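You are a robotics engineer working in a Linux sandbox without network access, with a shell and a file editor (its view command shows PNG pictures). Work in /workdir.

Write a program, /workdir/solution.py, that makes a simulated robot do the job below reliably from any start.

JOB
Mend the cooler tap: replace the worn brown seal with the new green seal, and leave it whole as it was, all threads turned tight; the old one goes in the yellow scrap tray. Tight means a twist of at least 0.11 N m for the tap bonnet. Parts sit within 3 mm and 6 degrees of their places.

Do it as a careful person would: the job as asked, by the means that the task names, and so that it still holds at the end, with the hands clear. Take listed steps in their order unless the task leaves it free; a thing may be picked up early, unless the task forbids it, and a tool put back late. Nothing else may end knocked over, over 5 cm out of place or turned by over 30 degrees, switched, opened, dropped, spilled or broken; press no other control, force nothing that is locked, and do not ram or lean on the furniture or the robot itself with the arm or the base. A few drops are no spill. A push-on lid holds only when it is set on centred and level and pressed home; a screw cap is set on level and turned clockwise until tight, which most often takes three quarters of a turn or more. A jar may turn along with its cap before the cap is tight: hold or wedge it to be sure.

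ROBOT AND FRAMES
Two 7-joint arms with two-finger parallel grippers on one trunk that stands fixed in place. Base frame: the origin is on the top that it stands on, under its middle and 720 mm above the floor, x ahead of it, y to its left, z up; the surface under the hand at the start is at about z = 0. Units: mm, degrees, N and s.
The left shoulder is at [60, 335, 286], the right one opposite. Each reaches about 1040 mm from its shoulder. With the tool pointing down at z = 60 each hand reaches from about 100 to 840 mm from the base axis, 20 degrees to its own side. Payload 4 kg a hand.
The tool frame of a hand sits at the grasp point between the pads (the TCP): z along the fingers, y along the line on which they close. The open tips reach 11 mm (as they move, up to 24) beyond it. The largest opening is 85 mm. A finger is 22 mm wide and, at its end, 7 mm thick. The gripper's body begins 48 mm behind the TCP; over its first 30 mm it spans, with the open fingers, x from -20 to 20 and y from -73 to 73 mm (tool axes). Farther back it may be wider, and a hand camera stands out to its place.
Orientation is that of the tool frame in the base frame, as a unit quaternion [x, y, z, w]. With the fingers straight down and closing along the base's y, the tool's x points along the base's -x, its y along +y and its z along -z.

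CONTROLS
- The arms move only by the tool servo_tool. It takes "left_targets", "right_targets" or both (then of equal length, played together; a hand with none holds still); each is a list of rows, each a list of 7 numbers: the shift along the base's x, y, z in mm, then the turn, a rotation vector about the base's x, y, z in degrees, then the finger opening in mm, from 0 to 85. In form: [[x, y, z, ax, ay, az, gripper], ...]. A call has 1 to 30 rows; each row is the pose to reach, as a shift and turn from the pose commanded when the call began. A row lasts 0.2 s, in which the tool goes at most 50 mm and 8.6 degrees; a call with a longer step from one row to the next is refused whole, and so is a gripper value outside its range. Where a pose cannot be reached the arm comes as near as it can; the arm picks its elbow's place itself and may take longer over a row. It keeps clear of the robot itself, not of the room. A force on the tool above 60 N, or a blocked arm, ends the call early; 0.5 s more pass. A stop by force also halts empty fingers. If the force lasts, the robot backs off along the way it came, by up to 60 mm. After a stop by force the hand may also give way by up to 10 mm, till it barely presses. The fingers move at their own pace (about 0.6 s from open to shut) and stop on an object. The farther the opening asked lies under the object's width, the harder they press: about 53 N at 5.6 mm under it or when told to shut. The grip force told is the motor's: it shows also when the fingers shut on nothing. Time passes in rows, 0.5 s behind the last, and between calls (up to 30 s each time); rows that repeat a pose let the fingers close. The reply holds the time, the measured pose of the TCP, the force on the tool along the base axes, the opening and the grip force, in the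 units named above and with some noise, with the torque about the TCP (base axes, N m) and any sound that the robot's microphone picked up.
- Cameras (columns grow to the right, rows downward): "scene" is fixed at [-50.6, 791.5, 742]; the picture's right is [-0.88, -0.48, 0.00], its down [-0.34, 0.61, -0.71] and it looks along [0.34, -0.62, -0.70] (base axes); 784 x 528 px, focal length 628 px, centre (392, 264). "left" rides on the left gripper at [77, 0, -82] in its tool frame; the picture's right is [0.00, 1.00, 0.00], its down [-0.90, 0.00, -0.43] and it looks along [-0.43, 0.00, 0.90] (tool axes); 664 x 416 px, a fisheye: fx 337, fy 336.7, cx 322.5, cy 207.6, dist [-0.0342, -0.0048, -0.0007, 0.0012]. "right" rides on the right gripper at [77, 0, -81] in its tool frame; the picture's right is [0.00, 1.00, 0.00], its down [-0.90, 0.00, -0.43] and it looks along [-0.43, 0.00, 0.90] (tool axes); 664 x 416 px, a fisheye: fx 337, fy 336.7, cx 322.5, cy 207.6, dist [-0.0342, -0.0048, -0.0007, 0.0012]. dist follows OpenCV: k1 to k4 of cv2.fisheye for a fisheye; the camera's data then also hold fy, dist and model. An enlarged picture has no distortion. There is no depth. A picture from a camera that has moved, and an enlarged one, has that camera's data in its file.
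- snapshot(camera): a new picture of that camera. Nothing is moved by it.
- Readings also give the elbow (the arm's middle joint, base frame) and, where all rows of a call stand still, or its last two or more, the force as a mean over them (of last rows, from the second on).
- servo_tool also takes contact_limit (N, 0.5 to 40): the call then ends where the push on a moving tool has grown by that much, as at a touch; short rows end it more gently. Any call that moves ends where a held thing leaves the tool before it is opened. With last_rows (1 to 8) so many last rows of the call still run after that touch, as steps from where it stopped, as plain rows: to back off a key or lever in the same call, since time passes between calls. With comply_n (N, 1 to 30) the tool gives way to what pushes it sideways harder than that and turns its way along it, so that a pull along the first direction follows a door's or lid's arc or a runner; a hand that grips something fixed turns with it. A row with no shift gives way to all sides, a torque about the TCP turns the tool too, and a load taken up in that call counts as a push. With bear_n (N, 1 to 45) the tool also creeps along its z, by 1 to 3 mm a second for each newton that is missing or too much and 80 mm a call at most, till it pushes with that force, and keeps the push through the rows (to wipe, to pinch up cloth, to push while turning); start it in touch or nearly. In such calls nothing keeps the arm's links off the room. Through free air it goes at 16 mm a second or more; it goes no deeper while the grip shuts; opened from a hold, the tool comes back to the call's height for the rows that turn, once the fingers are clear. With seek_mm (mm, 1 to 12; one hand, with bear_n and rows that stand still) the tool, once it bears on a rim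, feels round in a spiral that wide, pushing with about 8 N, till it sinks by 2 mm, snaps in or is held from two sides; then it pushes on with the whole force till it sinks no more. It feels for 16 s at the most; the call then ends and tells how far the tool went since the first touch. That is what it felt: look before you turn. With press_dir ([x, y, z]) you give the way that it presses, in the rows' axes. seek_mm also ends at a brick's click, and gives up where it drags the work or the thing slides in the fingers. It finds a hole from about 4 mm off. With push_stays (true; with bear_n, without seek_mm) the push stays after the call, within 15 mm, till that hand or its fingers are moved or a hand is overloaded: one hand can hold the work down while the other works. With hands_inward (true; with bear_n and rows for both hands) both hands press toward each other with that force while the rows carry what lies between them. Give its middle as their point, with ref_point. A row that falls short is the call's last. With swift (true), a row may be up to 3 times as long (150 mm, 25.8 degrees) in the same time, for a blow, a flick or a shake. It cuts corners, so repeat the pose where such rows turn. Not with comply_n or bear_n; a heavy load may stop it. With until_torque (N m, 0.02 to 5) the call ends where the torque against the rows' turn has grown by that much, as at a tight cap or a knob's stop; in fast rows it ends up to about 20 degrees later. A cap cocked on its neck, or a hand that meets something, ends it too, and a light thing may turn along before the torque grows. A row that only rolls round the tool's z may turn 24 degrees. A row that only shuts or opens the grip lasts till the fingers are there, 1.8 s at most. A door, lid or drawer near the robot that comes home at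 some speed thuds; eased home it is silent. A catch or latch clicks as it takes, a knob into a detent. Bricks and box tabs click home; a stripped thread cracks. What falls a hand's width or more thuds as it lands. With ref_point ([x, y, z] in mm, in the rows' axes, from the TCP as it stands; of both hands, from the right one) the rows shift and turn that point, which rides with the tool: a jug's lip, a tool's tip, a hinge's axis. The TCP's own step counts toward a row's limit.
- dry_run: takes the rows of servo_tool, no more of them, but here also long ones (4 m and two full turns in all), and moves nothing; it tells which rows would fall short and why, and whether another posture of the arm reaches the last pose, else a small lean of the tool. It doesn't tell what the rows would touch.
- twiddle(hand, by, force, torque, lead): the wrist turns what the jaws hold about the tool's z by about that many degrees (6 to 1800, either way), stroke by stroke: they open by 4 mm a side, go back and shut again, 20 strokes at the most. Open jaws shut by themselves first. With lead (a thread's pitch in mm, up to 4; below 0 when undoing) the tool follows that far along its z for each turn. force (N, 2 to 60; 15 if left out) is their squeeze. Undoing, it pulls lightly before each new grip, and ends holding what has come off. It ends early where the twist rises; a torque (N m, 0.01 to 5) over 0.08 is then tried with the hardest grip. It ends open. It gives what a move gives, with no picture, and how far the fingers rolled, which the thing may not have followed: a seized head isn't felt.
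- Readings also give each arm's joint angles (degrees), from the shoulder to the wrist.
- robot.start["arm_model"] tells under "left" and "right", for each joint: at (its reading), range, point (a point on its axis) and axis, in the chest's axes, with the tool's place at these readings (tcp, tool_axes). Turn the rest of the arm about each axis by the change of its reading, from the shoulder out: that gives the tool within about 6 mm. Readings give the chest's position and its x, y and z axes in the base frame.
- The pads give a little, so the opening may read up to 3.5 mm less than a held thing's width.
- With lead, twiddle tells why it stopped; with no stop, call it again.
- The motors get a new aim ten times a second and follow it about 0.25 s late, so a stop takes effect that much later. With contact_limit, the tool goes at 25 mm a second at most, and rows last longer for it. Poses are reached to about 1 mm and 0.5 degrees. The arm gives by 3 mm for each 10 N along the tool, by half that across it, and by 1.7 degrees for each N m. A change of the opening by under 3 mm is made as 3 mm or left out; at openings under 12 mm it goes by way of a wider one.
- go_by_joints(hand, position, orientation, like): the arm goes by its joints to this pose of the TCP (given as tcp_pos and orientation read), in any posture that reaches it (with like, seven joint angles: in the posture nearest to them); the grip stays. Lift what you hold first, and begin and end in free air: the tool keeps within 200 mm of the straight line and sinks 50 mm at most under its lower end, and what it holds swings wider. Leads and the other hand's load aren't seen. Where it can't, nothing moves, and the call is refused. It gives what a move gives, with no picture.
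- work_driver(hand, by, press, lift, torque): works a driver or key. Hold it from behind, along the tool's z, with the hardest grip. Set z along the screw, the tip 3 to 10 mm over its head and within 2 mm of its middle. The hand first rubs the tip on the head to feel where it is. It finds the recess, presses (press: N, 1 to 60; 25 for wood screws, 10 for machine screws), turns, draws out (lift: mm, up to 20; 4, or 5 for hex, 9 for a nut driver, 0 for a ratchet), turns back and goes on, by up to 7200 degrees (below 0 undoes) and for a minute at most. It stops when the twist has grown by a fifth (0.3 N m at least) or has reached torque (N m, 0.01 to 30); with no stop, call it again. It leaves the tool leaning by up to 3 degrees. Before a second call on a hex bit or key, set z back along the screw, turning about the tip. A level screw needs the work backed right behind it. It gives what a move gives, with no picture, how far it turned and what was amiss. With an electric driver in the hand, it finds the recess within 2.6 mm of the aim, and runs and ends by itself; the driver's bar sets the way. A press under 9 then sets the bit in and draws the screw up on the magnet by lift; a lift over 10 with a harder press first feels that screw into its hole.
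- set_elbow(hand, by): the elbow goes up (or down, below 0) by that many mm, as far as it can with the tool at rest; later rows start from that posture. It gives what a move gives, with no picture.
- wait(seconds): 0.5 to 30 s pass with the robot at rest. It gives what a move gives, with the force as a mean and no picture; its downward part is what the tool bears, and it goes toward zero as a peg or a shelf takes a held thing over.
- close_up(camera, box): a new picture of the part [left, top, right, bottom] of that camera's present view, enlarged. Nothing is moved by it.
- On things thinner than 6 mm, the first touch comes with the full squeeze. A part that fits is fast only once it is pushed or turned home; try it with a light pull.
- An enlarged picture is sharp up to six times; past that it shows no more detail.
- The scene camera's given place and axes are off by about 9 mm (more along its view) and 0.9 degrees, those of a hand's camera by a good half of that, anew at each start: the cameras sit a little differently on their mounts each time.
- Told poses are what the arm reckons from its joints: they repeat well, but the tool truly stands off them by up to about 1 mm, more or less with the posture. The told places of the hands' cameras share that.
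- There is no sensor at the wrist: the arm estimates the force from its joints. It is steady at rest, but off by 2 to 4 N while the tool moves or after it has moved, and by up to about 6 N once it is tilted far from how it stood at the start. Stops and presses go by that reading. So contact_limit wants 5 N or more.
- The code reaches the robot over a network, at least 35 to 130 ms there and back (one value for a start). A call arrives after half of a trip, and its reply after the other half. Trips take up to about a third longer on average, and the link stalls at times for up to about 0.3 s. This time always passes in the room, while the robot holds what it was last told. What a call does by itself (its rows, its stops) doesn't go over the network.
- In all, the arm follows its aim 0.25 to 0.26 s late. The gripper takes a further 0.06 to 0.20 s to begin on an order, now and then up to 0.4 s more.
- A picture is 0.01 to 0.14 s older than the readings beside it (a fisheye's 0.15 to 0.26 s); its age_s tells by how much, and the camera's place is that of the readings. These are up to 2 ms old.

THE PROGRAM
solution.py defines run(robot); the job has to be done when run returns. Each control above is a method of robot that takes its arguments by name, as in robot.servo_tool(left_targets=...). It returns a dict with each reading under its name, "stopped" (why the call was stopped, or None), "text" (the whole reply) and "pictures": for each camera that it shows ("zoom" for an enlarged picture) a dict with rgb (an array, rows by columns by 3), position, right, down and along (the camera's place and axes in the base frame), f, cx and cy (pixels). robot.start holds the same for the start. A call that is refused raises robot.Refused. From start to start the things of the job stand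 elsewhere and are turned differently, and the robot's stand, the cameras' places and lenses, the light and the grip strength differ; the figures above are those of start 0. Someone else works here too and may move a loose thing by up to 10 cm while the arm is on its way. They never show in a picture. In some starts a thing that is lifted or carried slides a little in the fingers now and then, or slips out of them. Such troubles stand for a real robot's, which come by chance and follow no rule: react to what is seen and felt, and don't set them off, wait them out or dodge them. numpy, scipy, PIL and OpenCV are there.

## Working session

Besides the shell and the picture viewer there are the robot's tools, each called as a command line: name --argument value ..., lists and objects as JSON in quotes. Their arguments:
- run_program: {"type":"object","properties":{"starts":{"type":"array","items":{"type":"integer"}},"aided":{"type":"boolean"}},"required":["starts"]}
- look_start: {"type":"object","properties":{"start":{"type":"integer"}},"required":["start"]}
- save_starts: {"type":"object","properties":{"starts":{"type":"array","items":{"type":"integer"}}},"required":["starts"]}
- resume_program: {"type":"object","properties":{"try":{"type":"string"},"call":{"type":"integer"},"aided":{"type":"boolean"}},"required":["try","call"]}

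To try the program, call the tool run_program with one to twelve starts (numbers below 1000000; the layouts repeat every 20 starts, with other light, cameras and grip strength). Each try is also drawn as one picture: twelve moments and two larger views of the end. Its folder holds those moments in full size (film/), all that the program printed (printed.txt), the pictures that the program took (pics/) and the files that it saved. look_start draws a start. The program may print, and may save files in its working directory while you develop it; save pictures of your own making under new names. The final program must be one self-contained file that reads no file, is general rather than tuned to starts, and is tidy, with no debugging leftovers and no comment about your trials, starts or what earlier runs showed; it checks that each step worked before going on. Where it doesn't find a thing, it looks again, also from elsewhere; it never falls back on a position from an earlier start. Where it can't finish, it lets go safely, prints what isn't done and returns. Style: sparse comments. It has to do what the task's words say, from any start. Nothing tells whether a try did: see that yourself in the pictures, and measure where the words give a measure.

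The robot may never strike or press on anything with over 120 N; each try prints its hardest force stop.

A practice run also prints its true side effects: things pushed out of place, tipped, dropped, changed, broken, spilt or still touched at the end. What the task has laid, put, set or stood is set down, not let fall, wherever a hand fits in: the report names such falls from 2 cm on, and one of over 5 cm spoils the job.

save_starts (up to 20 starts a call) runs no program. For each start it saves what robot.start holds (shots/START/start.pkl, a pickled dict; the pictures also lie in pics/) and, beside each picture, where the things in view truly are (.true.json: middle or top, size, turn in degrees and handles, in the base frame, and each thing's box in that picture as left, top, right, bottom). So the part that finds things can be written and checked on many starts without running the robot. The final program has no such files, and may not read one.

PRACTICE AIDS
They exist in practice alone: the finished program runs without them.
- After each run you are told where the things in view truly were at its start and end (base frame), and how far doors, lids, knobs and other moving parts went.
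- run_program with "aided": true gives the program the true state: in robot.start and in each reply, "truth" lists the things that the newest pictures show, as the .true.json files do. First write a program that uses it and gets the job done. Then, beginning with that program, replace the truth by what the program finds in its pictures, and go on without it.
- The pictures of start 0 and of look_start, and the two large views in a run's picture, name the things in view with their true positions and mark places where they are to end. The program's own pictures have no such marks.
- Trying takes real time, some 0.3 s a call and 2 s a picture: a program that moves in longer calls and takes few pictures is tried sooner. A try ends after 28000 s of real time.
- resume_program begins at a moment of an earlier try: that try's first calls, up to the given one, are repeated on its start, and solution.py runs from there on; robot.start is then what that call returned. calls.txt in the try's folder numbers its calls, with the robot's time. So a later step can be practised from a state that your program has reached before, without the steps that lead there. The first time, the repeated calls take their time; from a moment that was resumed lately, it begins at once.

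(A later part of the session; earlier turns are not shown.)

```bash
cd /workdir && sed -n '401,$p' src/70_job.py; cat src/dev.py src/drop.py
```

```text
        arm, grip = self.arm, self.held
        options = self.placings(arm, grip, spots)
        for _, spot, pose in (self.foresee(grip, options, spots) if check and options else options)[:12]:
            if self.room.travel(arm, pose.hover(), then=[pose], grip=grip):
                break
        else:
            return False
        self.room.taken.append(spot)
        if check and not self.is_bare(spot):
            raise Trouble(f"the place for the {grip.part.name} is not free")
        arm.go(pose.raised(18))
        if not -11 < self.lower(pose, 12) < 12:
            raise Trouble(f"the {grip.part.name} does not meet the table where it should")
        self.let_go(grip.body(pose))
        arm.go(arm.pose.backed(NEARBY), pose.hover(), step=25)
        self.room.taken.pop()
        return True

    def is_bare(self, spot):
        self.still()
        view = self.arm.snapshot()
        disc = grid(np.arange(-45, 46, 3), np.arange(-45, 46, 3), [0])[:, :, 0] + spot
        seen = view.shows(disc) & (apart(disc, spot) < 45) & ~self.held.body(self.arm.pose).hides(disc, view.p, -5)
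        return (view.sample(view.mask("table"), disc)[seen] < 0.5).sum() < 30

    def put_aside(self, near=None):
        grip, spots = self.held, self.room.spots(self.worker, near=near)
        if not self.set_down(spots):
            grip.tilt = grip.pose.tilt
            if not self.set_down(spots):
                raise GiveUp(f"there is no room to put the {grip.part.name} down")

    def take_off(self, part):
        """Lift a part off the tap."""
        if part is self.bonnet:
            return self.unscrew()
        arm = self.worker
        arm.opening = part.opening
        pose = self.over_tap(part).raised(part.body.p[2] - part.seat)
        if part is self.paddle:
            pose = Pose(pose.p, pose.yaw + wrap(2 * (heading(part.body.R[:, 0]) - pose.yaw)) / 2)
            arm.go(pose.at(HOVER_Z))
        grip = Grip(part, part.body, pose, part.width)
        self.close_on(grip)
        self.hold(grip, arm.pose)
        arm.nudge(12, step=3)
        arm.go(arm.pose.at(HOVER_Z), step=15)
        self.check_held()

    def fetch(self, part):
        """Get the part upright into the working hand, shifting or righting it first if need be."""
        for _ in range(7):
            if part.body is None:
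                self.search(part)
            if part.on_tap:
                self.take_off(part)
            elif part.body.upright and self.pick([self.worker], part.plain_grips(part.body, [0])):
                return
            else:
                self.pick_anyhow(part)
            self.put_aside()
        raise Trouble(f"the {part.name} could not be righted")

    def pick_anyhow(self, part):
        """Take up a part that lies badly, if possible so that it is righted in setting it down."""
        body, spots = part.body, self.room.spots(self.worker, [part.body])
        if not (not body.upright and self.pick(self.arms, part.righting_grips(body, RIGHTING_TILTS), spots)
                or self.pick(self.arms, part.plain_grips(body, TILTS), spots)
                or self.pick(self.arms, part.tight_grips(body, TILTS), spots)):
            raise GiveUp(f"the {part.name} lies where no hand can take it")

    def insert(self, part, rest=0.0):
        """Lower the held part onto the tap until it rests so far above its seat."""
        arm, grip = self.arm, self.held
        pose = self.over_tap(part)
        pose = grip.placing(self.room.stand.p + (part.seat + rest) * UP, pose.yaw)
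        if part is self.paddle:
            pose = grip.placing(self.seated(part).p, pose.yaw + wrap(heading(self.room.stand.R[:, 0])
                                                                     - heading(grip.body(pose).R[:, 0])))
        entry = 64 if part.shape is SEAL else 101
        above = pose.raised(entry - part.seat - rest + 8)
        arm.go(above.at(max(above.p[2], HOVER_Z)))
        arm.go(above, step=5, contact_limit=10)
        arm.settle(above)
        high = self.lower(pose, 8)
        if high > 9 or part is self.bonnet:
            arm.play([np.zeros(6)] * 5, bear_n=8, seek_mm=4)
            high = arm.pose.p[2] - pose.p[2]
        if high > 9:
            raise Trouble(f"the {part.name} does not go onto the tap")
        return pose

    def confirm(self, part, within=3.0):
        """Draw the open hand up and see that the part sits in its seat."""
        self.arm.go(self.arm.pose.at(HOVER_Z), step=20)
        self.over_tap(part)
        part.body = self.on_axis(part)
        part.on_tap = part.body is not None
        part.last_seen = self.room.stand.p
        if not part.on_tap or part.body.p[2] > part.seat + within:
            raise Trouble(f"the {part.name} is not in its seat")

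    def strokes(self):
        """The widest range of rolls, up to 240 degrees, that the hand can turn through on the bonnet."""
        arm, rolls = self.arm, np.arange(-130, 131, 10)
        point = self.room.stand.p + 82 * UP
        costs = self.room.cost(arm, [arm.rolled(point, roll) for roll in rolls], 56, self.tap_bodies())
        runs = [(min(j - i, 24), -costs[i:j + 1].max(), i, j) for i in range(len(rolls)) for j in range(i + 4, len(rolls))
                if j - i <= 24 and np.isfinite(costs[i:j + 1]).all()]
        if not runs:
            raise GiveUp("there is no room to turn the bonnet")
        _, _, i, j = max(runs)
        return float(rolls[i]), float(rolls[j])

    def regrip(self, roll):
        """Open the hand, roll it round the bonnet and grip again."""
        arm, part = self.arm, self.bonnet
        arm.grip(54)
        arm.nudge(0, roll - arm.roll(arm.pose), swing=20)
        arm.go(arm.rolled(at_height(self.room.stand.p, part.body.p[2] + part.grip), roll))
        if abs(arm.grip(0) - part.width) > 3.5:
            raise Trouble("the fingers missed the bonnet")

    def stroke(self, by, **options):
        """Turn the bonnet, following its thread; True if the twist stopped it."""
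        arm, part = self.arm, self.bonnet
        before, rise = arm.roll(arm.pose), max(PITCH * by / 360, part.seat - part.body.p[2])
        stopped = arm.nudge(rise, by, **options)
        part.body.p[2] = min(part.body.p[2] + rise * (arm.roll(arm.pose) - before) / by, part.seat + THREAD)
        return stopped

    def twist(self):
        """Turn the gripped bonnet on by small steps and let go; gives the twist that it withstood."""
        def bear(roll):
            self.arm.play([(0, 0, 0, 0, 0, roll)] * 5)
            return float(self.arm.read("torque")[2])

        rest = held = bear(0)
        for _ in range(7):
            if held - rest < 3 * TIGHT:
                held = bear(-2)
        self.arm.grip(54)
        return held - bear(0)

    # ------------------------------------------------------------ the steps

    def remove(self, part):
        if part.body is None:
            self.search(part)
        if part.on_tap:
            self.arm.opening = part.opening
            self.over_tap(part)
            if part is self.spring:
                self.measure_axis(RIM, 0, [part.body, self.old_seal.body])
            elif part.home is None:
                if part is self.paddle:
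                    self.measure_axis(HEAD, 0, spins=[UP])
                else:
                    self.measure_axis(BONNET, part.seat, [self.old_seal.body])
                part.home = self.room.stand
            self.take_off(part)
            self.put_aside()

    def unscrew(self):
        arm, part = self.arm, self.bonnet
        arm.opening = part.opening
        self.over_tap(part)
        first, last = self.strokes()
        pose = arm.rolled(part.body.world(part.grip * UP), first)
        arm.go(pose.at(HOVER_Z))
        self.close_on(Grip(part, part.body, pose, part.width))
        for _ in range(int(2200 / (last - first))):
            self.stroke(last - first, swing=20)
            if part.body.p[2] > part.seat + THREAD - 2:
                pose = arm.pose
                if not arm.nudge(6, contact_limit=7):
                    self.hold(Grip(part, part.body, pose, part.width), pose)
                    arm.go(arm.pose.at(HOVER_Z), step=15)
                    self.check_held()
                    return
                arm.go(pose)
            self.regrip(first)
        raise Trouble("the bonnet does not come off")

    def in_tray(self, part):
        return self.room.tray is not None and self.room.tray.shape is TRAY and part.body is not None and not part.on_tap \
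            and (np.abs(self.room.tray.local(part.body.world(part.middle))[:2]) < [52, 37]).all()

    def scrap(self):
        part = self.old_seal
        for _ in range(6):
            if part.body is None:
                self.search(part)
            if part.on_tap:
                self.arm.opening = part.opening
                self.over_tap(part)
                self.measure_axis(RIM, 0, [part.body])
                self.take_off(part)
                self.find_tray()
            else:
                self.find_tray()
                if self.in_tray(part):
                    return
                if self.pick(self.arms, part.plain_grips(part.body, TILTS), [(0, self.room.tray.p + 4 * UP)]):
                    self.find_tray()
                else:
                    self.pick_anyhow(part)
            if not self.set_down([(0, self.room.tray.p + 4 * UP)], check=False):
                self.put_aside((self.room.stand.p + self.room.tray.p) / 2)
                continue
            point = part.last_seen = part.body.world(part.middle)
            part.body = self.recognise(part, self.find_tray(), point, 15)
            if self.in_tray(part):
                return
        raise GiveUp("the worn seal cannot be brought to the tray")

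    def install(self, part):
        self.fetch(part)
        self.insert(part)
        self.let_go(self.seated(part), True)
        self.confirm(part)

    def screw_on(self):
        arm, part = self.worker, self.bonnet
        self.fetch(part)
        self.insert(part, THREAD)
        first, last = self.strokes()
        start = arm.roll(arm.pose)
        arm.nudge(0, min(first - start, -30), bear_n=6, until_torque=0.7)
        self.let_go(self.seated(part, THREAD + PITCH * (arm.roll(arm.pose) - start) / 360), True)
        for count in range(int(1500 / (last - first)) + 8):
            self.regrip(last - 4 * (count % 4))
            stopped = self.stroke(first - arm.roll(arm.pose), swing=10, until_torque=0.35)
            if stopped or part.body.p[2] < part.seat + 0.1:
                self.regrip(max(arm.roll(arm.pose), first + 20))
                twist = self.twist()
                if twist > TIGHT + TWIST_DOUBT:
                    self.confirm(part)
                    print(f"the bonnet withstands {twist:.2f} N m")
                    return
        raise Trouble("the bonnet does not get tight")

    def press_paddle(self):
        arm, part = self.worker, self.paddle
        self.fetch(part)
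        self.insert(part)
        clicked = "snap" in str(arm.reading.get("heard"))
        for depth, push in ((18, {"contact_limit": 30}), (18, {"contact_limit": 40}), (8, {"bear_n": 45})):
            if not clicked:
                arm.nudge(-depth, step=1.5, **push)
                clicked = "snap" in str(arm.reading.get("heard"))
        self.let_go(self.seated(part), True)
        self.confirm(part, 2.0)
        if abs(wrap(heading(part.body.R[:, 0]) - heading(self.room.stand.R[:, 0]))) > 3.5:
            raise Trouble("the paddle points the wrong way")
        if not clicked:
            raise Trouble("the paddle did not click home")

    def recover(self, trouble):
        """Get the hand free and empty after a step that went wrong."""
        arm = self.arm
        if arm is None:
            return
        if self.held is not None and (isinstance(trouble, Dropped) or not self.holding()):
            self.held.part.last_seen = arm.pose.p
            arm.opening, self.held = self.held.opening, None
            arm.call("wait", seconds=2.0)
        if self.held is None:
            arm.grip(max(arm.opening, float(arm.read("grip_width")) + 14) if arm.read("grip_width") < 70 else 85)
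        pose = arm.pose
        if pose.p[2] < HOVER_Z - 20:
            arm.go(pose.backed(NEARBY), pose.hover(), step=15)
        if self.held is not None:
            self.put_aside()

    def attempt(self, step):
        trouble = None
        for _ in range(14):
            try:
                if trouble is not None:
                    self.recover(trouble)
                return step()
            except (Trouble, self.robot.Refused) as error:
                trouble = error
                print(f"{error}; trying again")
        raise GiveUp(str(trouble))

    def stop_safely(self):
        try:
            if self.held is not None:
                self.lower(self.arm.pose.at(20), 0)
                self.held = None
            if self.arm is not None:
                self.recover(None)
                self.withdraw()
        except (Trouble, GiveUp, self.robot.Refused) as error:
            print(f"the hand could not be drawn back: {error}")

    def run(self):
        steps = [("find the tap", self.survey),
                 ("pull the paddle", lambda: self.remove(self.paddle)),
                 ("unscrew the bonnet", lambda: self.remove(self.bonnet)),
                 ("take the spring out", lambda: self.remove(self.spring)),
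                 ("scrap the worn seal", self.scrap),
                 ("put the new seal in", lambda: self.install(self.new_seal)),
                 ("put the spring in", lambda: self.install(self.spring)),
                 ("screw the bonnet tight", self.screw_on),
                 ("press the paddle on", self.press_paddle)]
        for done, (name, step) in enumerate(steps):
            try:
                self.attempt(step)
            except GiveUp as reason:
                print(f"Stopped: {reason}. Not done: {', '.join(name for name, _ in steps[done:])}.")
                break
            print(f"done: {name}")
        self.stop_safely()


def run(robot):
    Job(robot).run()
# ---- development only: logging against the truth
import pickle, time, traceback, sys, zlib
np.set_printoptions(suppress=True, precision=1, linewidth=200)
NAMES = {'paddle': 'blue tap paddle', 'bonnet': 'tap bonnet', 'spring': 'tap spring', 'worn seal': 'worn brown seal', 'new seal': 'new green seal'}
class D: t = 0; T = {}; log = []; job = None; rel = None; held = None; calls = 0; trace = []; drop = 0; salt = 0; most = 3; rng = None; due = None
def say(*a): print(f'[{D.t:5.0f} #{D.calls}]', *a)
def where(name):
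    t = D.T.get(name); return t and f"{name} {t['centre']} tilt {t['tilt']} yaw {t['yaw']}"
class Spy:
    def __init__(s, r): s.r = r; s.start = r.start; s.Refused = r.Refused; s.note(r.start)
    def note(s, r):
        D.t = r.get('time', D.t); j = D.job
        held = NAMES[j.held.part.name] if j and j.held else None
        if held != D.held:
            D.rel = None; D.held = held; D.due = None
            if held and D.most > 0 and D.rng.uniform() < D.drop: D.due = int(D.rng.integers(5, 32))
        for t in r.get('truth', []):
            if 'centre' not in t or t['name'] == 'thing': continue
            o = D.T.get(t['name']); D.T[t['name']] = t
            if t['name'] == held:
                h = j.arm.name
                if h + '_tcp_pos' not in r: continue
                R = Rotation.from_quat(r[h + '_orientation']).as_matrix()
                rel = np.r_[(np.array(t['centre']) - r[h + '_tcp_pos']) @ R, t['tilt'] if abs(j.held.tilt - j.held.pose.tilt) < 5 else 0]
                if D.rel is None: D.rel = rel
                elif np.abs(rel - D.rel).max() > 2.6 and abs(j.held.pose.tilt) < 5: say('SLID', held, D.rel, rel, 'at', r[h + '_tcp_pos']); D.rel = rel
            elif o and np.abs(np.array(o['centre']) - t['centre']).max() > 12: say('MOVED', t['name'], o['centre'], t['centre'], 'tilt', t['tilt'], 'yaw', t['yaw'])
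    def __getattr__(s, k):
        def f(**a):
            h = a.get('hand') or ('left' if 'left_targets' in a else 'right'); fake = False
            if k == 'servo_tool' and D.due is not None and D.job.held and len(a) == 1 and a[h + '_targets'][-1][6] == 0:
                rows = a[h + '_targets']
                if D.due < len(rows):
                    rows = rows[:D.due + 2]
                    for row in rows[D.due:]: row[6] = D.job.held.opening
                    a = {h + '_targets': rows}; fake = True; D.due = None; D.most -= 1
                else: D.due -= len(rows)
            try: r = getattr(s.r, k)(**a)
            except s.Refused as e: say('REFUSED', k, e); raise
            D.calls += 1
            if k == 'dry_run':
                for q in r:
                    if 'fall short' in q: say('dry', str(r[q])[:200])
                return r
            if fake: r = dict(r, stopped='PROVOKED: the held thing left the tool'); D.rel = None
            s.note(r)
            if h + '_tcp_pos' in r and k != 'snapshot':
                D.trace.append(f"#{D.calls} t{D.t:.0f} {sys._getframe(3).f_code.co_name}/{sys._getframe(4).f_code.co_name} {k} {h} {r[h + '_tcp_pos']} F{r[h + '_ft_force']} T{r[h + '_torque']} w{r[h + '_grip_width']} j{np.round(r[h + '_joint angles']).astype(int)} | " + ' '.join(f"{n[:3]}{D.T[m]['centre']}/{D.T[m]['tilt']}" for n, m in NAMES.items() if m in D.T) + ' ' + str(r['stopped'] or '')[:60])
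            if k in ('servo_tool', 'go_by_joints') and (r['stopped'] or r.get('heard') or 'out of reach' in r['text'] or k == 'go_by_joints'):
                say(k, {q: v for q, v in a.items() if q in ('contact_limit', 'until_torque', 'seek_mm')}, h, r[h + '_tcp_pos'], 'F', r[h + '_ft_force'], 'Tz', r[h + '_torque'][2], 'w', r[h + '_grip_width'], np.round(r[h + '_joint angles']).astype(int), (r['stopped'] or '')[:200].replace('the force on the tool changed by as much as was asked', 'TOUCH').split('; the')[0], r.get('heard', ''), 'OOR' * ('out of reach' in r['text']))
            return r
        return f
_fit = fit
def fit(views, guesses, reach, slides=LEVEL, spins=(), others=()):
    t = time.process_time(); body, score = _fit(views, guesses, reach, slides, spins, others)
    shape = [k for k, v in globals().items() if v is body.shape][0]; fr = sys._getframe(1)
    part = fr.f_locals.get('part')
    if shape == 'TAP': return body, score
    pass; name = NAMES[part.name] if part else {'TRAY': 'yellow scrap tray'}.get(shape, 'tap bonnet')
    tr = D.T.get(name) if shape != 'RIM' else D.T.get('worn brown seal'); hull = body.shape.hull; c = body.world((hull.min(0) + hull.max(0)) / 2 if shape not in ('HEAD', 'STEM') else [0, 0, 69 if shape == 'HEAD' else 30.5])
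    say('fit', fr.f_code.co_name, shape, 'p', body.p, 'yaw', round(heading(body.R[:, 0]), 1), 'up', round(body.R[2, 2], 2), 'score', round(score, 2), f"err {c - tr['centre']} {tr['yaw']} {tr['tilt']}" if tr else '', 'cpu', round(time.process_time() - t, 1), 'log', len(D.log))
    v = views[0]
    D.log.append(dict(fn=fr.f_code.co_name, name=name, shape=shape, jpg=cv2.imencode('.png', (v.rgb - 3).astype(np.uint8))[1], cam=dict(p=v.p, R=v.R, focal=v.focal, centre=v.centre, dist=v.dist, grey=v.grey), hand=(v.hand.p, v.hand.R, float(D.job.arm.read('grip_width'))), guess=[(g.p, g.R) for g in guesses], args=(reach, slides, spins), others=[([k for k, w in globals().items() if w is o.shape][0], o.p.copy(), o.R) for o in others], body=(body.p.copy(), body.R), score=score, truth=tr))
    return body, score
_cal = calibrate
def calibrate(views, centre):
    m = _cal(views, centre); say('calibrate', centre, len(views), None if m is None else np.round(m, 2).tolist(), views[0].grey); return m
def _trace(cls, n):
    f = getattr(cls, n)
    def g(s, *a, **k):
        name = s.held.part.name if s.held else None
        r = f(s, *a, **k); name = name or (s.held.part.name if s.held else a and getattr(a[0], 'name', None))
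        say(n, '->', r.p if isinstance(r, Pose) else r, s.arm.name, s.arm.pose.p, round(s.arm.roll(s.arm.pose)), round(s.arm.pose.tilt), 'TIGHT' * bool(s.held and s.held.tight), '|', where(NAMES.get(name)) if name else ''); return r
    setattr(cls, n, g)
for _n in ('pick', 'set_down', 'twist', 'strokes', 'search', 'insert'): _trace(Job, _n)
_bare = Job.is_bare
def _is_bare(s, spot):
    r = _bare(s, spot)
    if not r: say('NOT BARE', spot)
    return r
Job.is_bare = _is_bare
def begin(robot):
    D.rng = np.random.default_rng(zlib.crc32(str(robot.start['left_tcp_pos'] + robot.start['right_tcp_pos']).encode()) + D.salt)
    D.real = time.time(); D.job = Job(Spy(robot)); return D.job
def end():
    pickle.dump(D.log, open('log.pkl', 'wb')); open('trace.txt', 'w').write('\n'.join(D.trace)); say('END real', round(time.time() - D.real), '|', *[where(n) for n in NAMES.values()]); print(' ' * 3000)
def run(robot):
    try: begin(robot).run()
    except Exception: traceback.print_exc(file=sys.stdout)
    end()
D.drop, D.salt, D.most = 0.45, 1, 3
```

```bash
cd /workdir && cp -r src src_026 && python3 build.py final && cat build.py sh.sh ex/data.py ex/lg.py && ls ex runs | head -100
```

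```text
import glob,sys
parts=[open(f).read().strip('\n') for f in sorted(glob.glob('/workdir/src/[0-9]*.py'))]
open('/workdir/core.py','w').write('\n\n\n'.join(parts)+'\n')
if len(sys.argv)>1:
    extra=[] if sys.argv[1]=='final' else [open(f'/workdir/src/{n}.py').read() for n in sys.argv[1:]]
    open('/workdir/solution.py','w').write('\n\n\n'.join(parts+extra)+'\n')
#!/bin/bash
# sh.sh RUN : short story of each start
for d in /workdir/runs/$1_*; do echo "== $(basename $d) $(grep -c '^done' $d/printed.txt) done; $(grep END $d/printed.txt)"; grep -E "SLID|MOVED|PROVOKED|trying again|Stopped|Traceback|Error|REFUSED|NOT BARE|OOR|dry|could not|blocked" $d/printed.txt | cut -c1-${2:-200} | head -${3:-8}; done
from lg import *
import os
def items(runs=('017','026'),fn=('recognise',)):
    for d in sorted(glob.glob('/workdir/runs/*_start*')):
        r=os.path.basename(d)
        if r[:3] in runs and os.path.exists(d+'/log.pkl'):
            for i,e in enumerate(log(r)):
                if e['fn'] in fn: yield r,i,e
def centre(b): h=b.shape.hull; return b.world((h.min(0)+h.max(0))/2)
if __name__=='__main__':
    from collections import defaultdict
    G=defaultdict(list)
    for r,i,e in items():
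        t=e['truth']; b=Body(getattr(core,e['shape']),*e['body'])
        ok=t and length(centre(b)-t['centre'])<12
        G[e['name'],t['tilt'] if ok else 'off'].append(f"{r[1:3]}_{r[9:]}:{i}({e['score']:.2f})")
    for k in sorted(G,key=str): print(k,len(G[k]),*G[k][:14])
import sys,pickle,glob,time; sys.path.insert(0,'/workdir')
import core
from core import *
np.set_printoptions(suppress=True,precision=1,linewidth=200)
_L={}
def log(run):
    if run not in _L: _L.clear(); _L[run]=pickle.load(open(glob.glob(f'/workdir/runs/{run}/log.pkl')[0],'rb'))
    return _L[run]
def view(e):
    c=e['cam']; pic=dict(rgb=cv2.imdecode(e['jpg'],1),position=c['p'],right=c['R'][:,0],down=c['R'][:,1],along=c['R'][:,2],f=c['focal'][0],fy=c['focal'][1],cx=c['centre'][0]+.5,cy=c['centre'][1]+.5,dist=c['dist'],model='fisheye' if c['dist'] is not None else None)
    return View(pic,grey=c['grey'],hand=Body(hand_shape(e['hand'][2]),*e['hand'][:2]))
def others(e): return [Body(getattr(core,n),p,R) for n,p,R in e['others']]
def draw(v,bodies,oth=(),txt='',size=490,col=(0,0,255),crop=None):
    im=(v.rgb-3).astype(np.uint8)[...,::-1].copy()
    if crop is not None:
        c=v.project(np.array(crop[0],float)); h=v.focal[0]*crop[1]/length(crop[0]-v.p); o=c-h; k=size/(2*h)
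    else: o=np.zeros(2); k=size/max(v.size)
    im=cv2.warpAffine(im,np.array([[k,0,-k*o[0]],[0,k,-k*o[1]]]),(size,size),flags=cv2.INTER_LINEAR)
    for b in bodies:
        P=b.world(b.shape.edges(b.local(v.p),1.5)[0]); ok=v.shows(P)
        for q in oth: ok&=~q.hides(P,v.p)
        for u in (v.project(P[ok])-o)*k: cv2.circle(im,tuple(np.round(u*16).astype(int)),12,col,-1,cv2.LINE_AA,4)
    cv2.putText(im,txt,(3,14),0,.5,(0,255,255),1); return im
def sheet(ims,cols=4,out='m0.png'):
    while len(ims)%cols: ims.append(ims[0]*0)
    cv2.imwrite(out,np.vstack([np.hstack(ims[i:i+cols]) for i in range(0,len(ims),cols)]))
if __name__=='__main__':
    ims=[]
    for a in sys.argv[1:]:
        run,idx=a.split(':')
        for i in map(int,idx.split(',')):
            e=log(run)[i]; b=Body(getattr(core,e['shape']),*e['body']); h=b.shape.hull
            ims.append(draw(view(e),[b],others(e),f"{run} {i} {e['fn']} {e['shape']} {e['score']:.2f}",crop=(b.world((h.min(0)+h.max(0))/2),48) if e['shape']!='TRAY' else None))
    sheet(ims)
ex:
c2.py
c3.py
cal.py
chk.py
data.py
dims.py
drops.py
e1.py
e2.py
e3.py
e4.py
e5.py
e6.py
e7.py
e8.py
lg.py
lib.py
lib2.py
lib3.py
m1.py
rect.py
s1.py
s2.py
s3.py
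s4.py
shots.py
sim.py
surv.py
t7.py
t8.py
t_hand.py
t_scene.py
v012.py

runs:
002_start11
002_start4
003_start11
004_start11
005_start11
006_start11
007_start11
008_start11
009_start1
009_start12
009_start13
009_start16
009_start18
009_start2
009_start3
009_start9
010_start10
010_start13
010_start14
010_start16
010_start19
010_start5
010_start7
010_start9
011_start13
011_start2
012_start1
012_start13
012_start2
012_start5
013_start0
013_start1
013_start10
013_start2
013_start5
013_start7
014_start0
014_start10
014_start14
014_start15
014_start19
014_start3
014_start4
014_start5
014_start6
014_start7
014_start8
014_start9
015_start9
016_start9
017_start1
017_start11
017_start12
017_start13
017_start14
017_start15
017_start16
017_start17
017_start19
017_start2
017_start7
017_start9
018_start20
018_start21
```

run_program --starts '[200,201,202,203,204,205,206,207,208,209,210,211]'

```text
start 200: the program ran to its end; ended at 636 s after 398 calls; force stops 0; side effects: none; picture: runs/027_start200/film.png
truly, at the start (base frame, mm): new green seal middle [195.0, 512.0, 31.0], turned -97.0 degrees; tap bonnet middle [238.0, 300.0, 69.0], turned -90.0 degrees; blue tap paddle middle [217.0, 300.0, 97.0], turned -90.0 degrees; yellow scrap tray inside top [258.0, 80.0, 4.0], turned -90.0 degrees; cooler tap leaflet middle [434.0, 402.0, 133.0], turned -84.0 degrees; yellow scrap tray middle [258.0, 80.0, 13.0], turned -90.0 degrees; thing middle [428.0, 821.0, 42.0], turned 180.0 degrees; thing middle [606.0, 822.0, 43.0], turned 180.0 degrees; thing middle [429.0, -221.0, 43.0], turned 180.0 degrees
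truly, at the end (base frame, mm): new green seal middle [238.0, 300.0, 71.0], turned 143.0 degrees; tap spring middle [239.0, 299.0, 70.0], turned -83.0 degrees; tap bonnet middle [238.0, 300.0, 69.0], turned 10.0 degrees; blue tap paddle middle [217.0, 300.0, 97.0], turned -90.0 degrees; worn brown seal middle [259.0, 81.0, 35.0], turned -104.0 degrees; yellow scrap tray inside top [258.0, 80.0, 4.0], turned -90.0 degrees; yellow scrap tray middle [258.0, 80.0, 13.0], turned -90.0 degrees
done: find the tap
done: pull the paddle
done: unscrew the bonnet
done: take the spring out
done: scrap the worn seal
done: put the new seal in
done: put the spring in
the bonnet withstands 0.80 N m
done: screw the bonnet tight
done: press the paddle on

start 201: the program ran to its end; ended at 577 s after 366 calls; force stops 0; side effects: none; picture: runs/027_start201/film.png
truly, at the start (base frame, mm): new green seal middle [199.0, 183.0, 31.0], turned 133.0 degrees; tap bonnet middle [188.0, 0.0, 69.0], turned -90.0 degrees; blue tap paddle middle [167.0, 0.0, 97.0], turned -90.0 degrees; yellow scrap tray inside top [208.0, -220.0, 4.0], turned -90.0 degrees; cooler tap leaflet middle [532.0, -87.0, 133.0], turned -89.0 degrees; thing middle [379.0, -521.0, 43.0], turned 180.0 degrees; thing middle [555.0, -519.0, 44.0], turned 180.0 degrees; yellow scrap tray middle [208.0, -220.0, 13.0], turned -90.0 degrees
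truly, at the end (base frame, mm): tap bonnet middle [188.0, 0.0, 69.0], turned -51.0 degrees; blue tap paddle middle [167.0, 0.0, 97.0], turned -89.0 degrees; worn brown seal middle [209.0, -219.0, 35.0], turned -91.0 degrees; yellow scrap tray inside top [208.0, -220.0, 4.0], turned -90.0 degrees; cooler tap leaflet middle [532.0, -87.0, 133.0], turned -89.0 degrees
done: find the tap
done: pull the paddle
done: unscrew the bonnet
done: take the spring out
done: scrap the worn seal
done: put the new seal in
done: put the spring in
the bonnet is not as it was; trying again
the bonnet withstands 0.32 N m
done: screw the bonnet tight
done: press the paddle on

start 202: the program ran to its end; ended at 499 s after 316 calls; force stops 0; side effects: none; picture: runs/027_start202/film.png
truly, at the start (base frame, mm): new green seal middle [444.0, -33.0, 31.0], turned -104.0 degrees; tap bonnet middle [350.0, -62.0, 69.0], turned 0.0 degrees; blue tap paddle middle [350.0, -83.0, 97.0], turned 0.0 degrees; yellow scrap tray inside top [570.0, -42.0, 4.0], turned 0.0 degrees; cooler tap leaflet middle [401.0, 229.0, 133.0], turned 16.0 degrees; yellow scrap tray middle [570.0, -42.0, 13.0], turned 0.0 degrees; thing middle [871.0, 129.0, 43.0], turned -90.0 degrees
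truly, at the end (base frame, mm): new green seal middle [350.0, -62.0, 71.0], turned -88.0 degrees; tap bonnet middle [350.0, -62.0, 69.0], turned 90.0 degrees; blue tap paddle middle [350.0, -83.0, 97.0], turned -1.0 degrees; worn brown seal middle [570.0, -40.0, 35.0], turned -14.0 degrees; yellow scrap tray inside top [570.0, -42.0, 4.0], turned 0.0 degrees
done: find the tap
done: pull the paddle
done: unscrew the bonnet
done: take the spring out
done: scrap the worn seal
done: put the new seal in
done: put the spring in
the bonnet withstands 0.85 N m
done: screw the bonnet tight
done: press the paddle on

start 203: the program ran to its end; ended at 542 s after 328 calls; force stops 0; side effects: none; picture: runs/027_start203/film.png
truly, at the start (base frame, mm): new green seal middle [175.0, 21.0, 31.0], turned 116.0 degrees; tap bonnet middle [350.0, -62.0, 69.0], turned 0.0 degrees; blue tap paddle middle [350.0, -83.0, 97.0], turned 0.0 degrees; yellow scrap tray inside top [570.0, -42.0, 4.0], turned 0.0 degrees; cooler tap leaflet middle [433.0, 213.0, 133.0], turned -15.0 degrees; yellow scrap tray middle [570.0, -42.0, 13.0], turned 0.0 degrees
truly, at the end (base frame, mm): new green seal middle [350.0, -62.0, 71.0], turned 85.0 degrees; tap bonnet middle [350.0, -62.0, 69.0], turned 89.0 degrees; blue tap paddle middle [349.0, -83.0, 97.0], turned -1.0 degrees; worn brown seal middle [570.0, -41.0, 35.0], turned -15.0 degrees; yellow scrap tray inside top [570.0, -42.0, 4.0], turned 0.0 degrees
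done: find the tap
done: pull the paddle
done: unscrew the bonnet
done: take the spring out
done: scrap the worn seal
done: put the new seal in
done: put the spring in
the bonnet withstands 1.00 N m
done: screw the bonnet tight
done: press the paddle on

start 204: the program ran to its end; ended at 601 s after 353 calls; force stops 0; side effects: none; picture: runs/027_start204/film.png
truly, at the start (base frame, mm): new green seal middle [162.0, 453.0, 31.0], turned 162.0 degrees; tap bonnet middle [238.0, 300.0, 69.0], turned -90.0 degrees; blue tap paddle middle [217.0, 300.0, 97.0], turned -90.0 degrees; yellow scrap tray inside top [258.0, 80.0, 4.0], turned -90.0 degrees; cooler tap leaflet middle [436.0, 397.0, 133.0], turned -94.0 degrees; yellow scrap tray middle [258.0, 80.0, 13.0], turned -90.0 degrees; thing middle [429.0, -221.0, 43.0], turned 180.0 degrees; thing middle [605.0, -219.0, 44.0], turned 180.0 degrees
truly, at the end (base frame, mm): new green seal middle [239.0, 300.0, 71.0], turned 105.0 degrees; tap bonnet middle [238.0, 300.0, 69.0], turned 25.0 degrees; blue tap paddle middle [217.0, 300.0, 97.0], turned -91.0 degrees; worn brown seal middle [258.0, 80.0, 35.0], turned -104.0 degrees; yellow scrap tray inside top [258.0, 80.0, 4.0], turned -90.0 degrees; yellow scrap tray middle [258.0, 80.0, 13.0], turned -90.0 degrees
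done: find the tap
done: pull the paddle
done: unscrew the bonnet
done: take the spring out
done: scrap the worn seal
done: put the new seal in
done: put the spring in
the bonnet withstands 0.89 N m
done: screw the bonnet tight
done: press the paddle on

start 205: the program ran to its end; ended at 646 s after 406 calls; force stops 0; side effects: none; picture: runs/027_start205/film.png
truly, at the start (base frame, mm): new green seal middle [206.0, 414.0, 31.0], turned 152.0 degrees; tap bonnet middle [288.0, 300.0, 69.0], turned -90.0 degrees; blue tap paddle middle [267.0, 300.0, 97.0], turned -90.0 degrees; yellow scrap tray inside top [308.0, 80.0, 4.0], turned -90.0 degrees; yellow scrap tray middle [308.0, 80.0, 13.0], turned -90.0 degrees; cooler tap leaflet middle [526.0, 396.0, 133.0], turned -72.0 degrees; thing middle [478.0, 821.0, 42.0], turned 180.0 degrees; thing middle [479.0, -221.0, 43.0], turned 180.0 degrees; thing middle [656.0, 822.0, 43.0], turned 180.0 degrees
truly, at the end (base frame, mm): new green seal middle [288.0, 300.0, 71.0], turned 92.0 degrees; tap bonnet middle [288.0, 300.0, 69.0], turned 0.0 degrees; blue tap paddle middle [267.0, 300.0, 97.0], turned -91.0 degrees; worn brown seal middle [308.0, 81.0, 35.0], turned -104.0 degrees; yellow scrap tray inside top [308.0, 80.0, 4.0], turned -90.0 degrees; yellow scrap tray middle [308.0, 80.0, 13.0], turned -90.0 degrees
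done: find the tap
a part slipped out of the fingers; trying again
done: pull the paddle
done: unscrew the bonnet
done: take the spring out
done: scrap the worn seal
done: put the new seal in
done: put the spring in
the bonnet withstands 1.08 N m
done: screw the bonnet tight
the paddle points the wrong way; trying again
done: press the paddle on

start 206: the program ran to its end; ended at 675 s after 408 calls; force stops 0; side effects: none; picture: runs/027_start206/film.png
truly, at the start (base frame, mm): new green seal middle [406.0, 329.0, 31.0], turned 110.0 degrees; tap bonnet middle [288.0, 300.0, 69.0], turned -90.0 degrees; blue tap paddle middle [267.0, 300.0, 97.0], turned -90.0 degrees; yellow scrap tray inside top [308.0, 80.0, 4.0], turned -90.0 degrees; yellow scrap tray middle [308.0, 80.0, 13.0], turned -90.0 degrees; cooler tap leaflet middle [567.0, 337.0, 133.0], turned -93.0 degrees; thing middle [479.0, -221.0, 43.0], turned 180.0 degrees; thing middle [478.0, 821.0, 42.0], turned 180.0 degrees
truly, at the end (base frame, mm): new green seal middle [289.0, 299.0, 71.0], turned 126.0 degrees; tap bonnet middle [288.0, 300.0, 69.0], turned -1.0 degrees; blue tap paddle middle [267.0, 300.0, 97.0], turned -91.0 degrees; worn brown seal middle [307.0, 81.0, 35.0], turned -104.0 degrees; yellow scrap tray inside top [308.0, 80.0, 4.0], turned -90.0 degrees; yellow scrap tray middle [308.0, 80.0, 13.0], turned -90.0 degrees
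done: find the tap
done: pull the paddle
done: unscrew the bonnet
done: take the spring out
done: scrap the worn seal
done: put the new seal in
done: put the spring in
the bonnet withstands 0.77 N m
done: screw the bonnet tight
done: press the paddle on

start 207: the program ran to its end; ended at 665 s after 412 calls; force stops 0; side effects: none; picture: runs/027_start207/film.png
truly, at the start (base frame, mm): new green seal middle [391.0, -167.0, 31.0], turned -125.0 degrees; tap bonnet middle [238.0, -350.0, 69.0], turned -90.0 degrees; blue tap paddle middle [217.0, -350.0, 97.0], turned -90.0 degrees; yellow scrap tray inside top [258.0, -570.0, 4.0], turned -90.0 degrees; yellow scrap tray middle [258.0, -570.0, 13.0], turned -90.0 degrees; cooler tap leaflet middle [529.0, -280.0, 133.0], turned -91.0 degrees; thing middle [429.0, -871.0, 43.0], turned 180.0 degrees; thing middle [428.0, 171.0, 42.0], turned 180.0 degrees
truly, at the end (base frame, mm): tap bonnet middle [238.0, -350.0, 69.0], turned -9.0 degrees; blue tap paddle middle [217.0, -350.0, 97.0], turned -92.0 degrees; worn brown seal middle [258.0, -572.0, 35.0], turned 149.0 degrees; yellow scrap tray inside top [258.0, -570.0, 4.0], turned -90.0 degrees; thing middle [428.0, 171.0, 42.0], turned 180.0 degrees
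done: find the tap
done: pull the paddle
done: unscrew the bonnet
done: take the spring out
done: scrap the worn seal
done: put the new seal in
done: put the spring in
the bonnet withstands 0.42 N m
done: screw the bonnet tight
done: press the paddle on

start 208: the program ran to its end; ended at 628 s after 376 calls; force stops 0; side effects: none; picture: runs/027_start208/film.png
truly, at the start (base frame, mm): new green seal middle [99.0, 215.0, 31.0], turned 94.0 degrees; tap bonnet middle [288.0, 300.0, 69.0], turned -90.0 degrees; blue tap paddle middle [267.0, 300.0, 97.0], turned -90.0 degrees; yellow scrap tray inside top [308.0, 80.0, 4.0], turned -90.0 degrees; yellow scrap tray middle [308.0, 80.0, 13.0], turned -90.0 degrees; cooler tap leaflet middle [577.0, 367.0, 133.0], turned -106.0 degrees; thing middle [479.0, -221.0, 43.0], turned 180.0 degrees
truly, at the end (base frame, mm): new green seal middle [288.0, 300.0, 71.0], turned -176.0 degrees; tap bonnet middle [288.0, 300.0, 69.0], turned 15.0 degrees; blue tap paddle middle [267.0, 300.0, 97.0], turned -89.0 degrees; worn brown seal middle [308.0, 81.0, 35.0], turned -106.0 degrees; yellow scrap tray inside top [308.0, 80.0, 4.0], turned -90.0 degrees; yellow scrap tray middle [308.0, 80.0, 13.0], turned -90.0 degrees
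done: find the tap
done: pull the paddle
done: unscrew the bonnet
done: take the spring out
done: scrap the worn seal
done: put the new seal in
done: put the spring in
the bonnet is not as it was; trying again
the bonnet withstands 0.34 N m
done: screw the bonnet tight
done: press the paddle on

start 209: the program ran to its end; ended at 574 s after 350 calls; force stops 0; side effects: none; picture: runs/027_start209/film.png
truly, at the start (base frame, mm): new green seal middle [196.0, 195.0, 31.0], turned -30.0 degrees; tap bonnet middle [188.0, 0.0, 69.0], turned -90.0 degrees; blue tap paddle middle [167.0, 0.0, 97.0], turned -90.0 degrees; yellow scrap tray inside top [208.0, -220.0, 4.0], turned -90.0 degrees; cooler tap leaflet middle [526.0, -112.0, 133.0], turned -93.0 degrees; thing middle [379.0, -521.0, 43.0], turned 180.0 degrees; thing middle [555.0, -519.0, 44.0], turned 180.0 degrees; yellow scrap tray middle [208.0, -220.0, 13.0], turned -90.0 degrees
truly, at the end (base frame, mm): new green seal middle [188.0, 0.0, 71.0], turned -31.0 degrees; tap bonnet middle [188.0, 0.0, 69.0], turned 15.0 degrees; blue tap paddle middle [167.0, 0.0, 97.0], turned -91.0 degrees; worn brown seal middle [208.0, -219.0, 35.0], turned -135.0 degrees; yellow scrap tray inside top [208.0, -220.0, 4.0], turned -90.0 degrees; cooler tap leaflet middle [526.0, -112.0, 133.0], turned -93.0 degrees
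done: find the tap
done: pull the paddle
done: unscrew the bonnet
done: take the spring out
done: scrap the worn seal
done: put the new seal in
done: put the spring in
the bonnet withstands 0.43 N m
done: screw the bonnet tight
done: press the paddle on

start 210: the program ran to its end; ended at 516 s after 318 calls; force stops 0; side effects: none; picture: runs/027_start210/film.png
truly, at the start (base frame, mm): new green seal middle [225.0, 11.0, 31.0], turned 110.0 degrees; tap bonnet middle [288.0, -200.0, 69.0], turned -90.0 degrees; blue tap paddle middle [267.0, -200.0, 97.0], turned -90.0 degrees; yellow scrap tray inside top [183.0, -132.0, 4.0], turned 67.0 degrees; cooler tap leaflet middle [509.0, -128.0, 133.0], turned -73.0 degrees; thing middle [479.0, -721.0, 43.0], turned 180.0 degrees; thing middle [655.0, -719.0, 44.0], turned 180.0 degrees; thing middle [478.0, 321.0, 42.0], turned 180.0 degrees
truly, at the end (base frame, mm): tap bonnet middle [288.0, -200.0, 69.0], turned 22.0 degrees; blue tap paddle middle [267.0, -200.0, 97.0], turned -92.0 degrees; worn brown seal middle [182.0, -133.0, 35.0], turned -105.0 degrees; yellow scrap tray inside top [183.0, -132.0, 4.0], turned 67.0 degrees; cooler tap leaflet middle [509.0, -128.0, 133.0], turned -73.0 degrees
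done: find the tap
done: pull the paddle
done: unscrew the bonnet
done: take the spring out
done: scrap the worn seal
done: put the new seal in
done: put the spring in
the bonnet withstands 0.55 N m
done: screw the bonnet tight
done: press the paddle on

start 211: the program ran to its end; ended at 547 s after 351 calls; force stops 0; side effects: none; picture: runs/027_start211/film.png
truly, at the start (base frame, mm): new green seal middle [165.0, -83.0, 31.0], turned 141.0 degrees; tap bonnet middle [350.0, -62.0, 69.0], turned 0.0 degrees; blue tap paddle middle [350.0, -83.0, 97.0], turned 0.0 degrees; yellow scrap tray inside top [570.0, -42.0, 4.0], turned 0.0 degrees; cooler tap leaflet middle [337.0, 202.0, 133.0], turned 2.0 degrees; yellow scrap tray middle [570.0, -42.0, 13.0], turned 0.0 degrees
truly, at the end (base frame, mm): new green seal middle [350.0, -62.0, 71.0], turned 127.0 degrees; tap bonnet middle [350.0, -62.0, 69.0], turned 89.0 degrees; blue tap paddle middle [349.0, -83.0, 97.0], turned -2.0 degrees; worn brown seal middle [572.0, -41.0, 35.0], turned -15.0 degrees; yellow scrap tray inside top [570.0, -42.0, 4.0], turned 0.0 degrees
done: find the tap
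done: pull the paddle
done: unscrew the bonnet
done: take the spring out
done: scrap the worn seal
done: put the new seal in
done: put the spring in
the bonnet withstands 0.57 N m
done: screw the bonnet tight
the paddle is not as it was; trying again
done: press the paddle on
```

View /workdir/runs/027_start205/film.png

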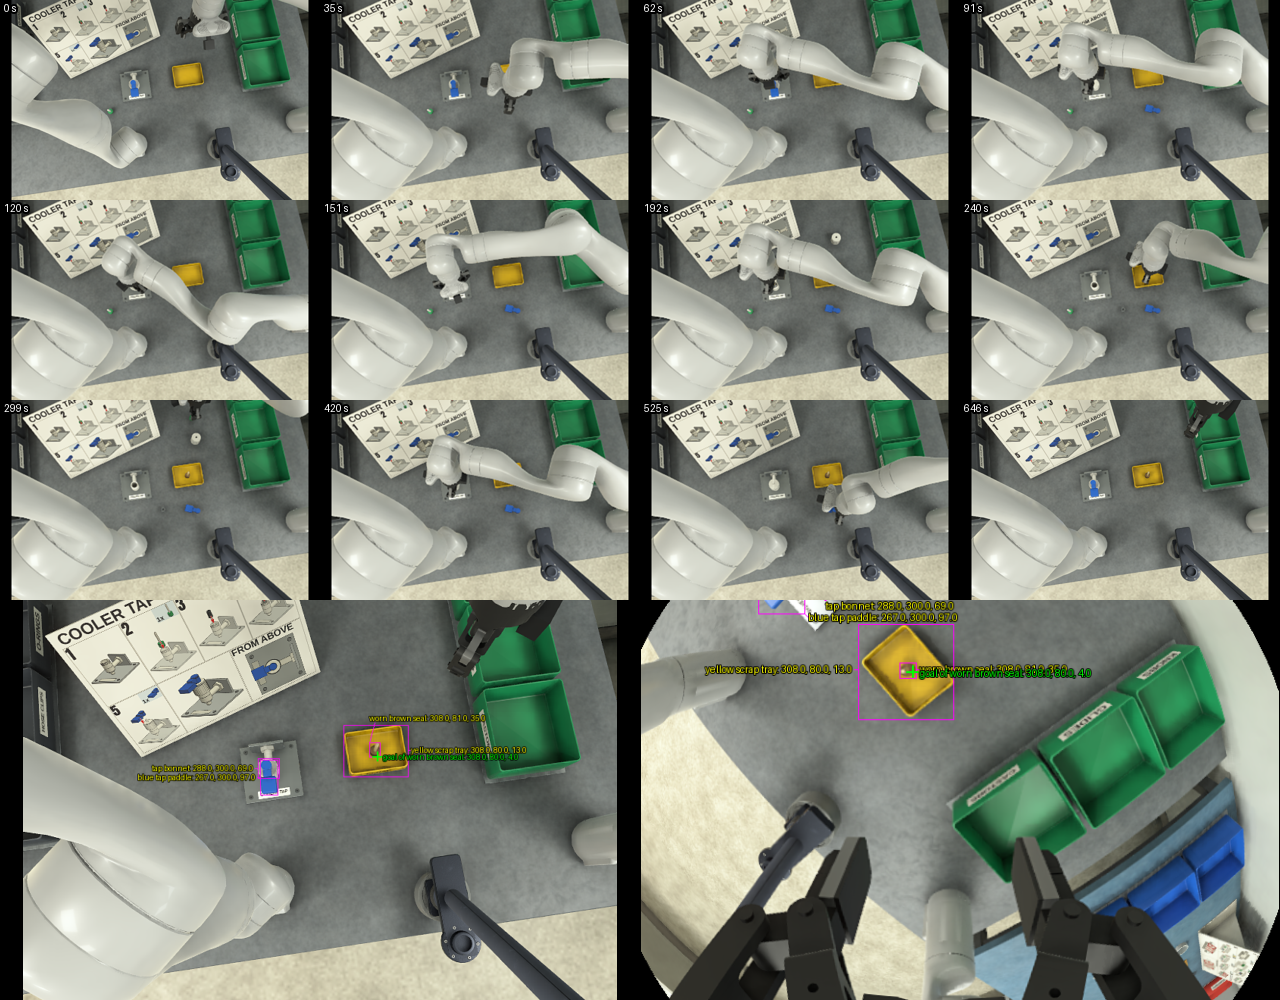

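```bash
cd /workdir && cp solution.py final_027.py && python3 ex/lg.py 026_start42:5,14,19 026_start44:5 026_start48:3,18 026_start49:3,21 026_start43:11 026_start45:26 026_start40:5 026_start50:7
```

```text
(no output)
```

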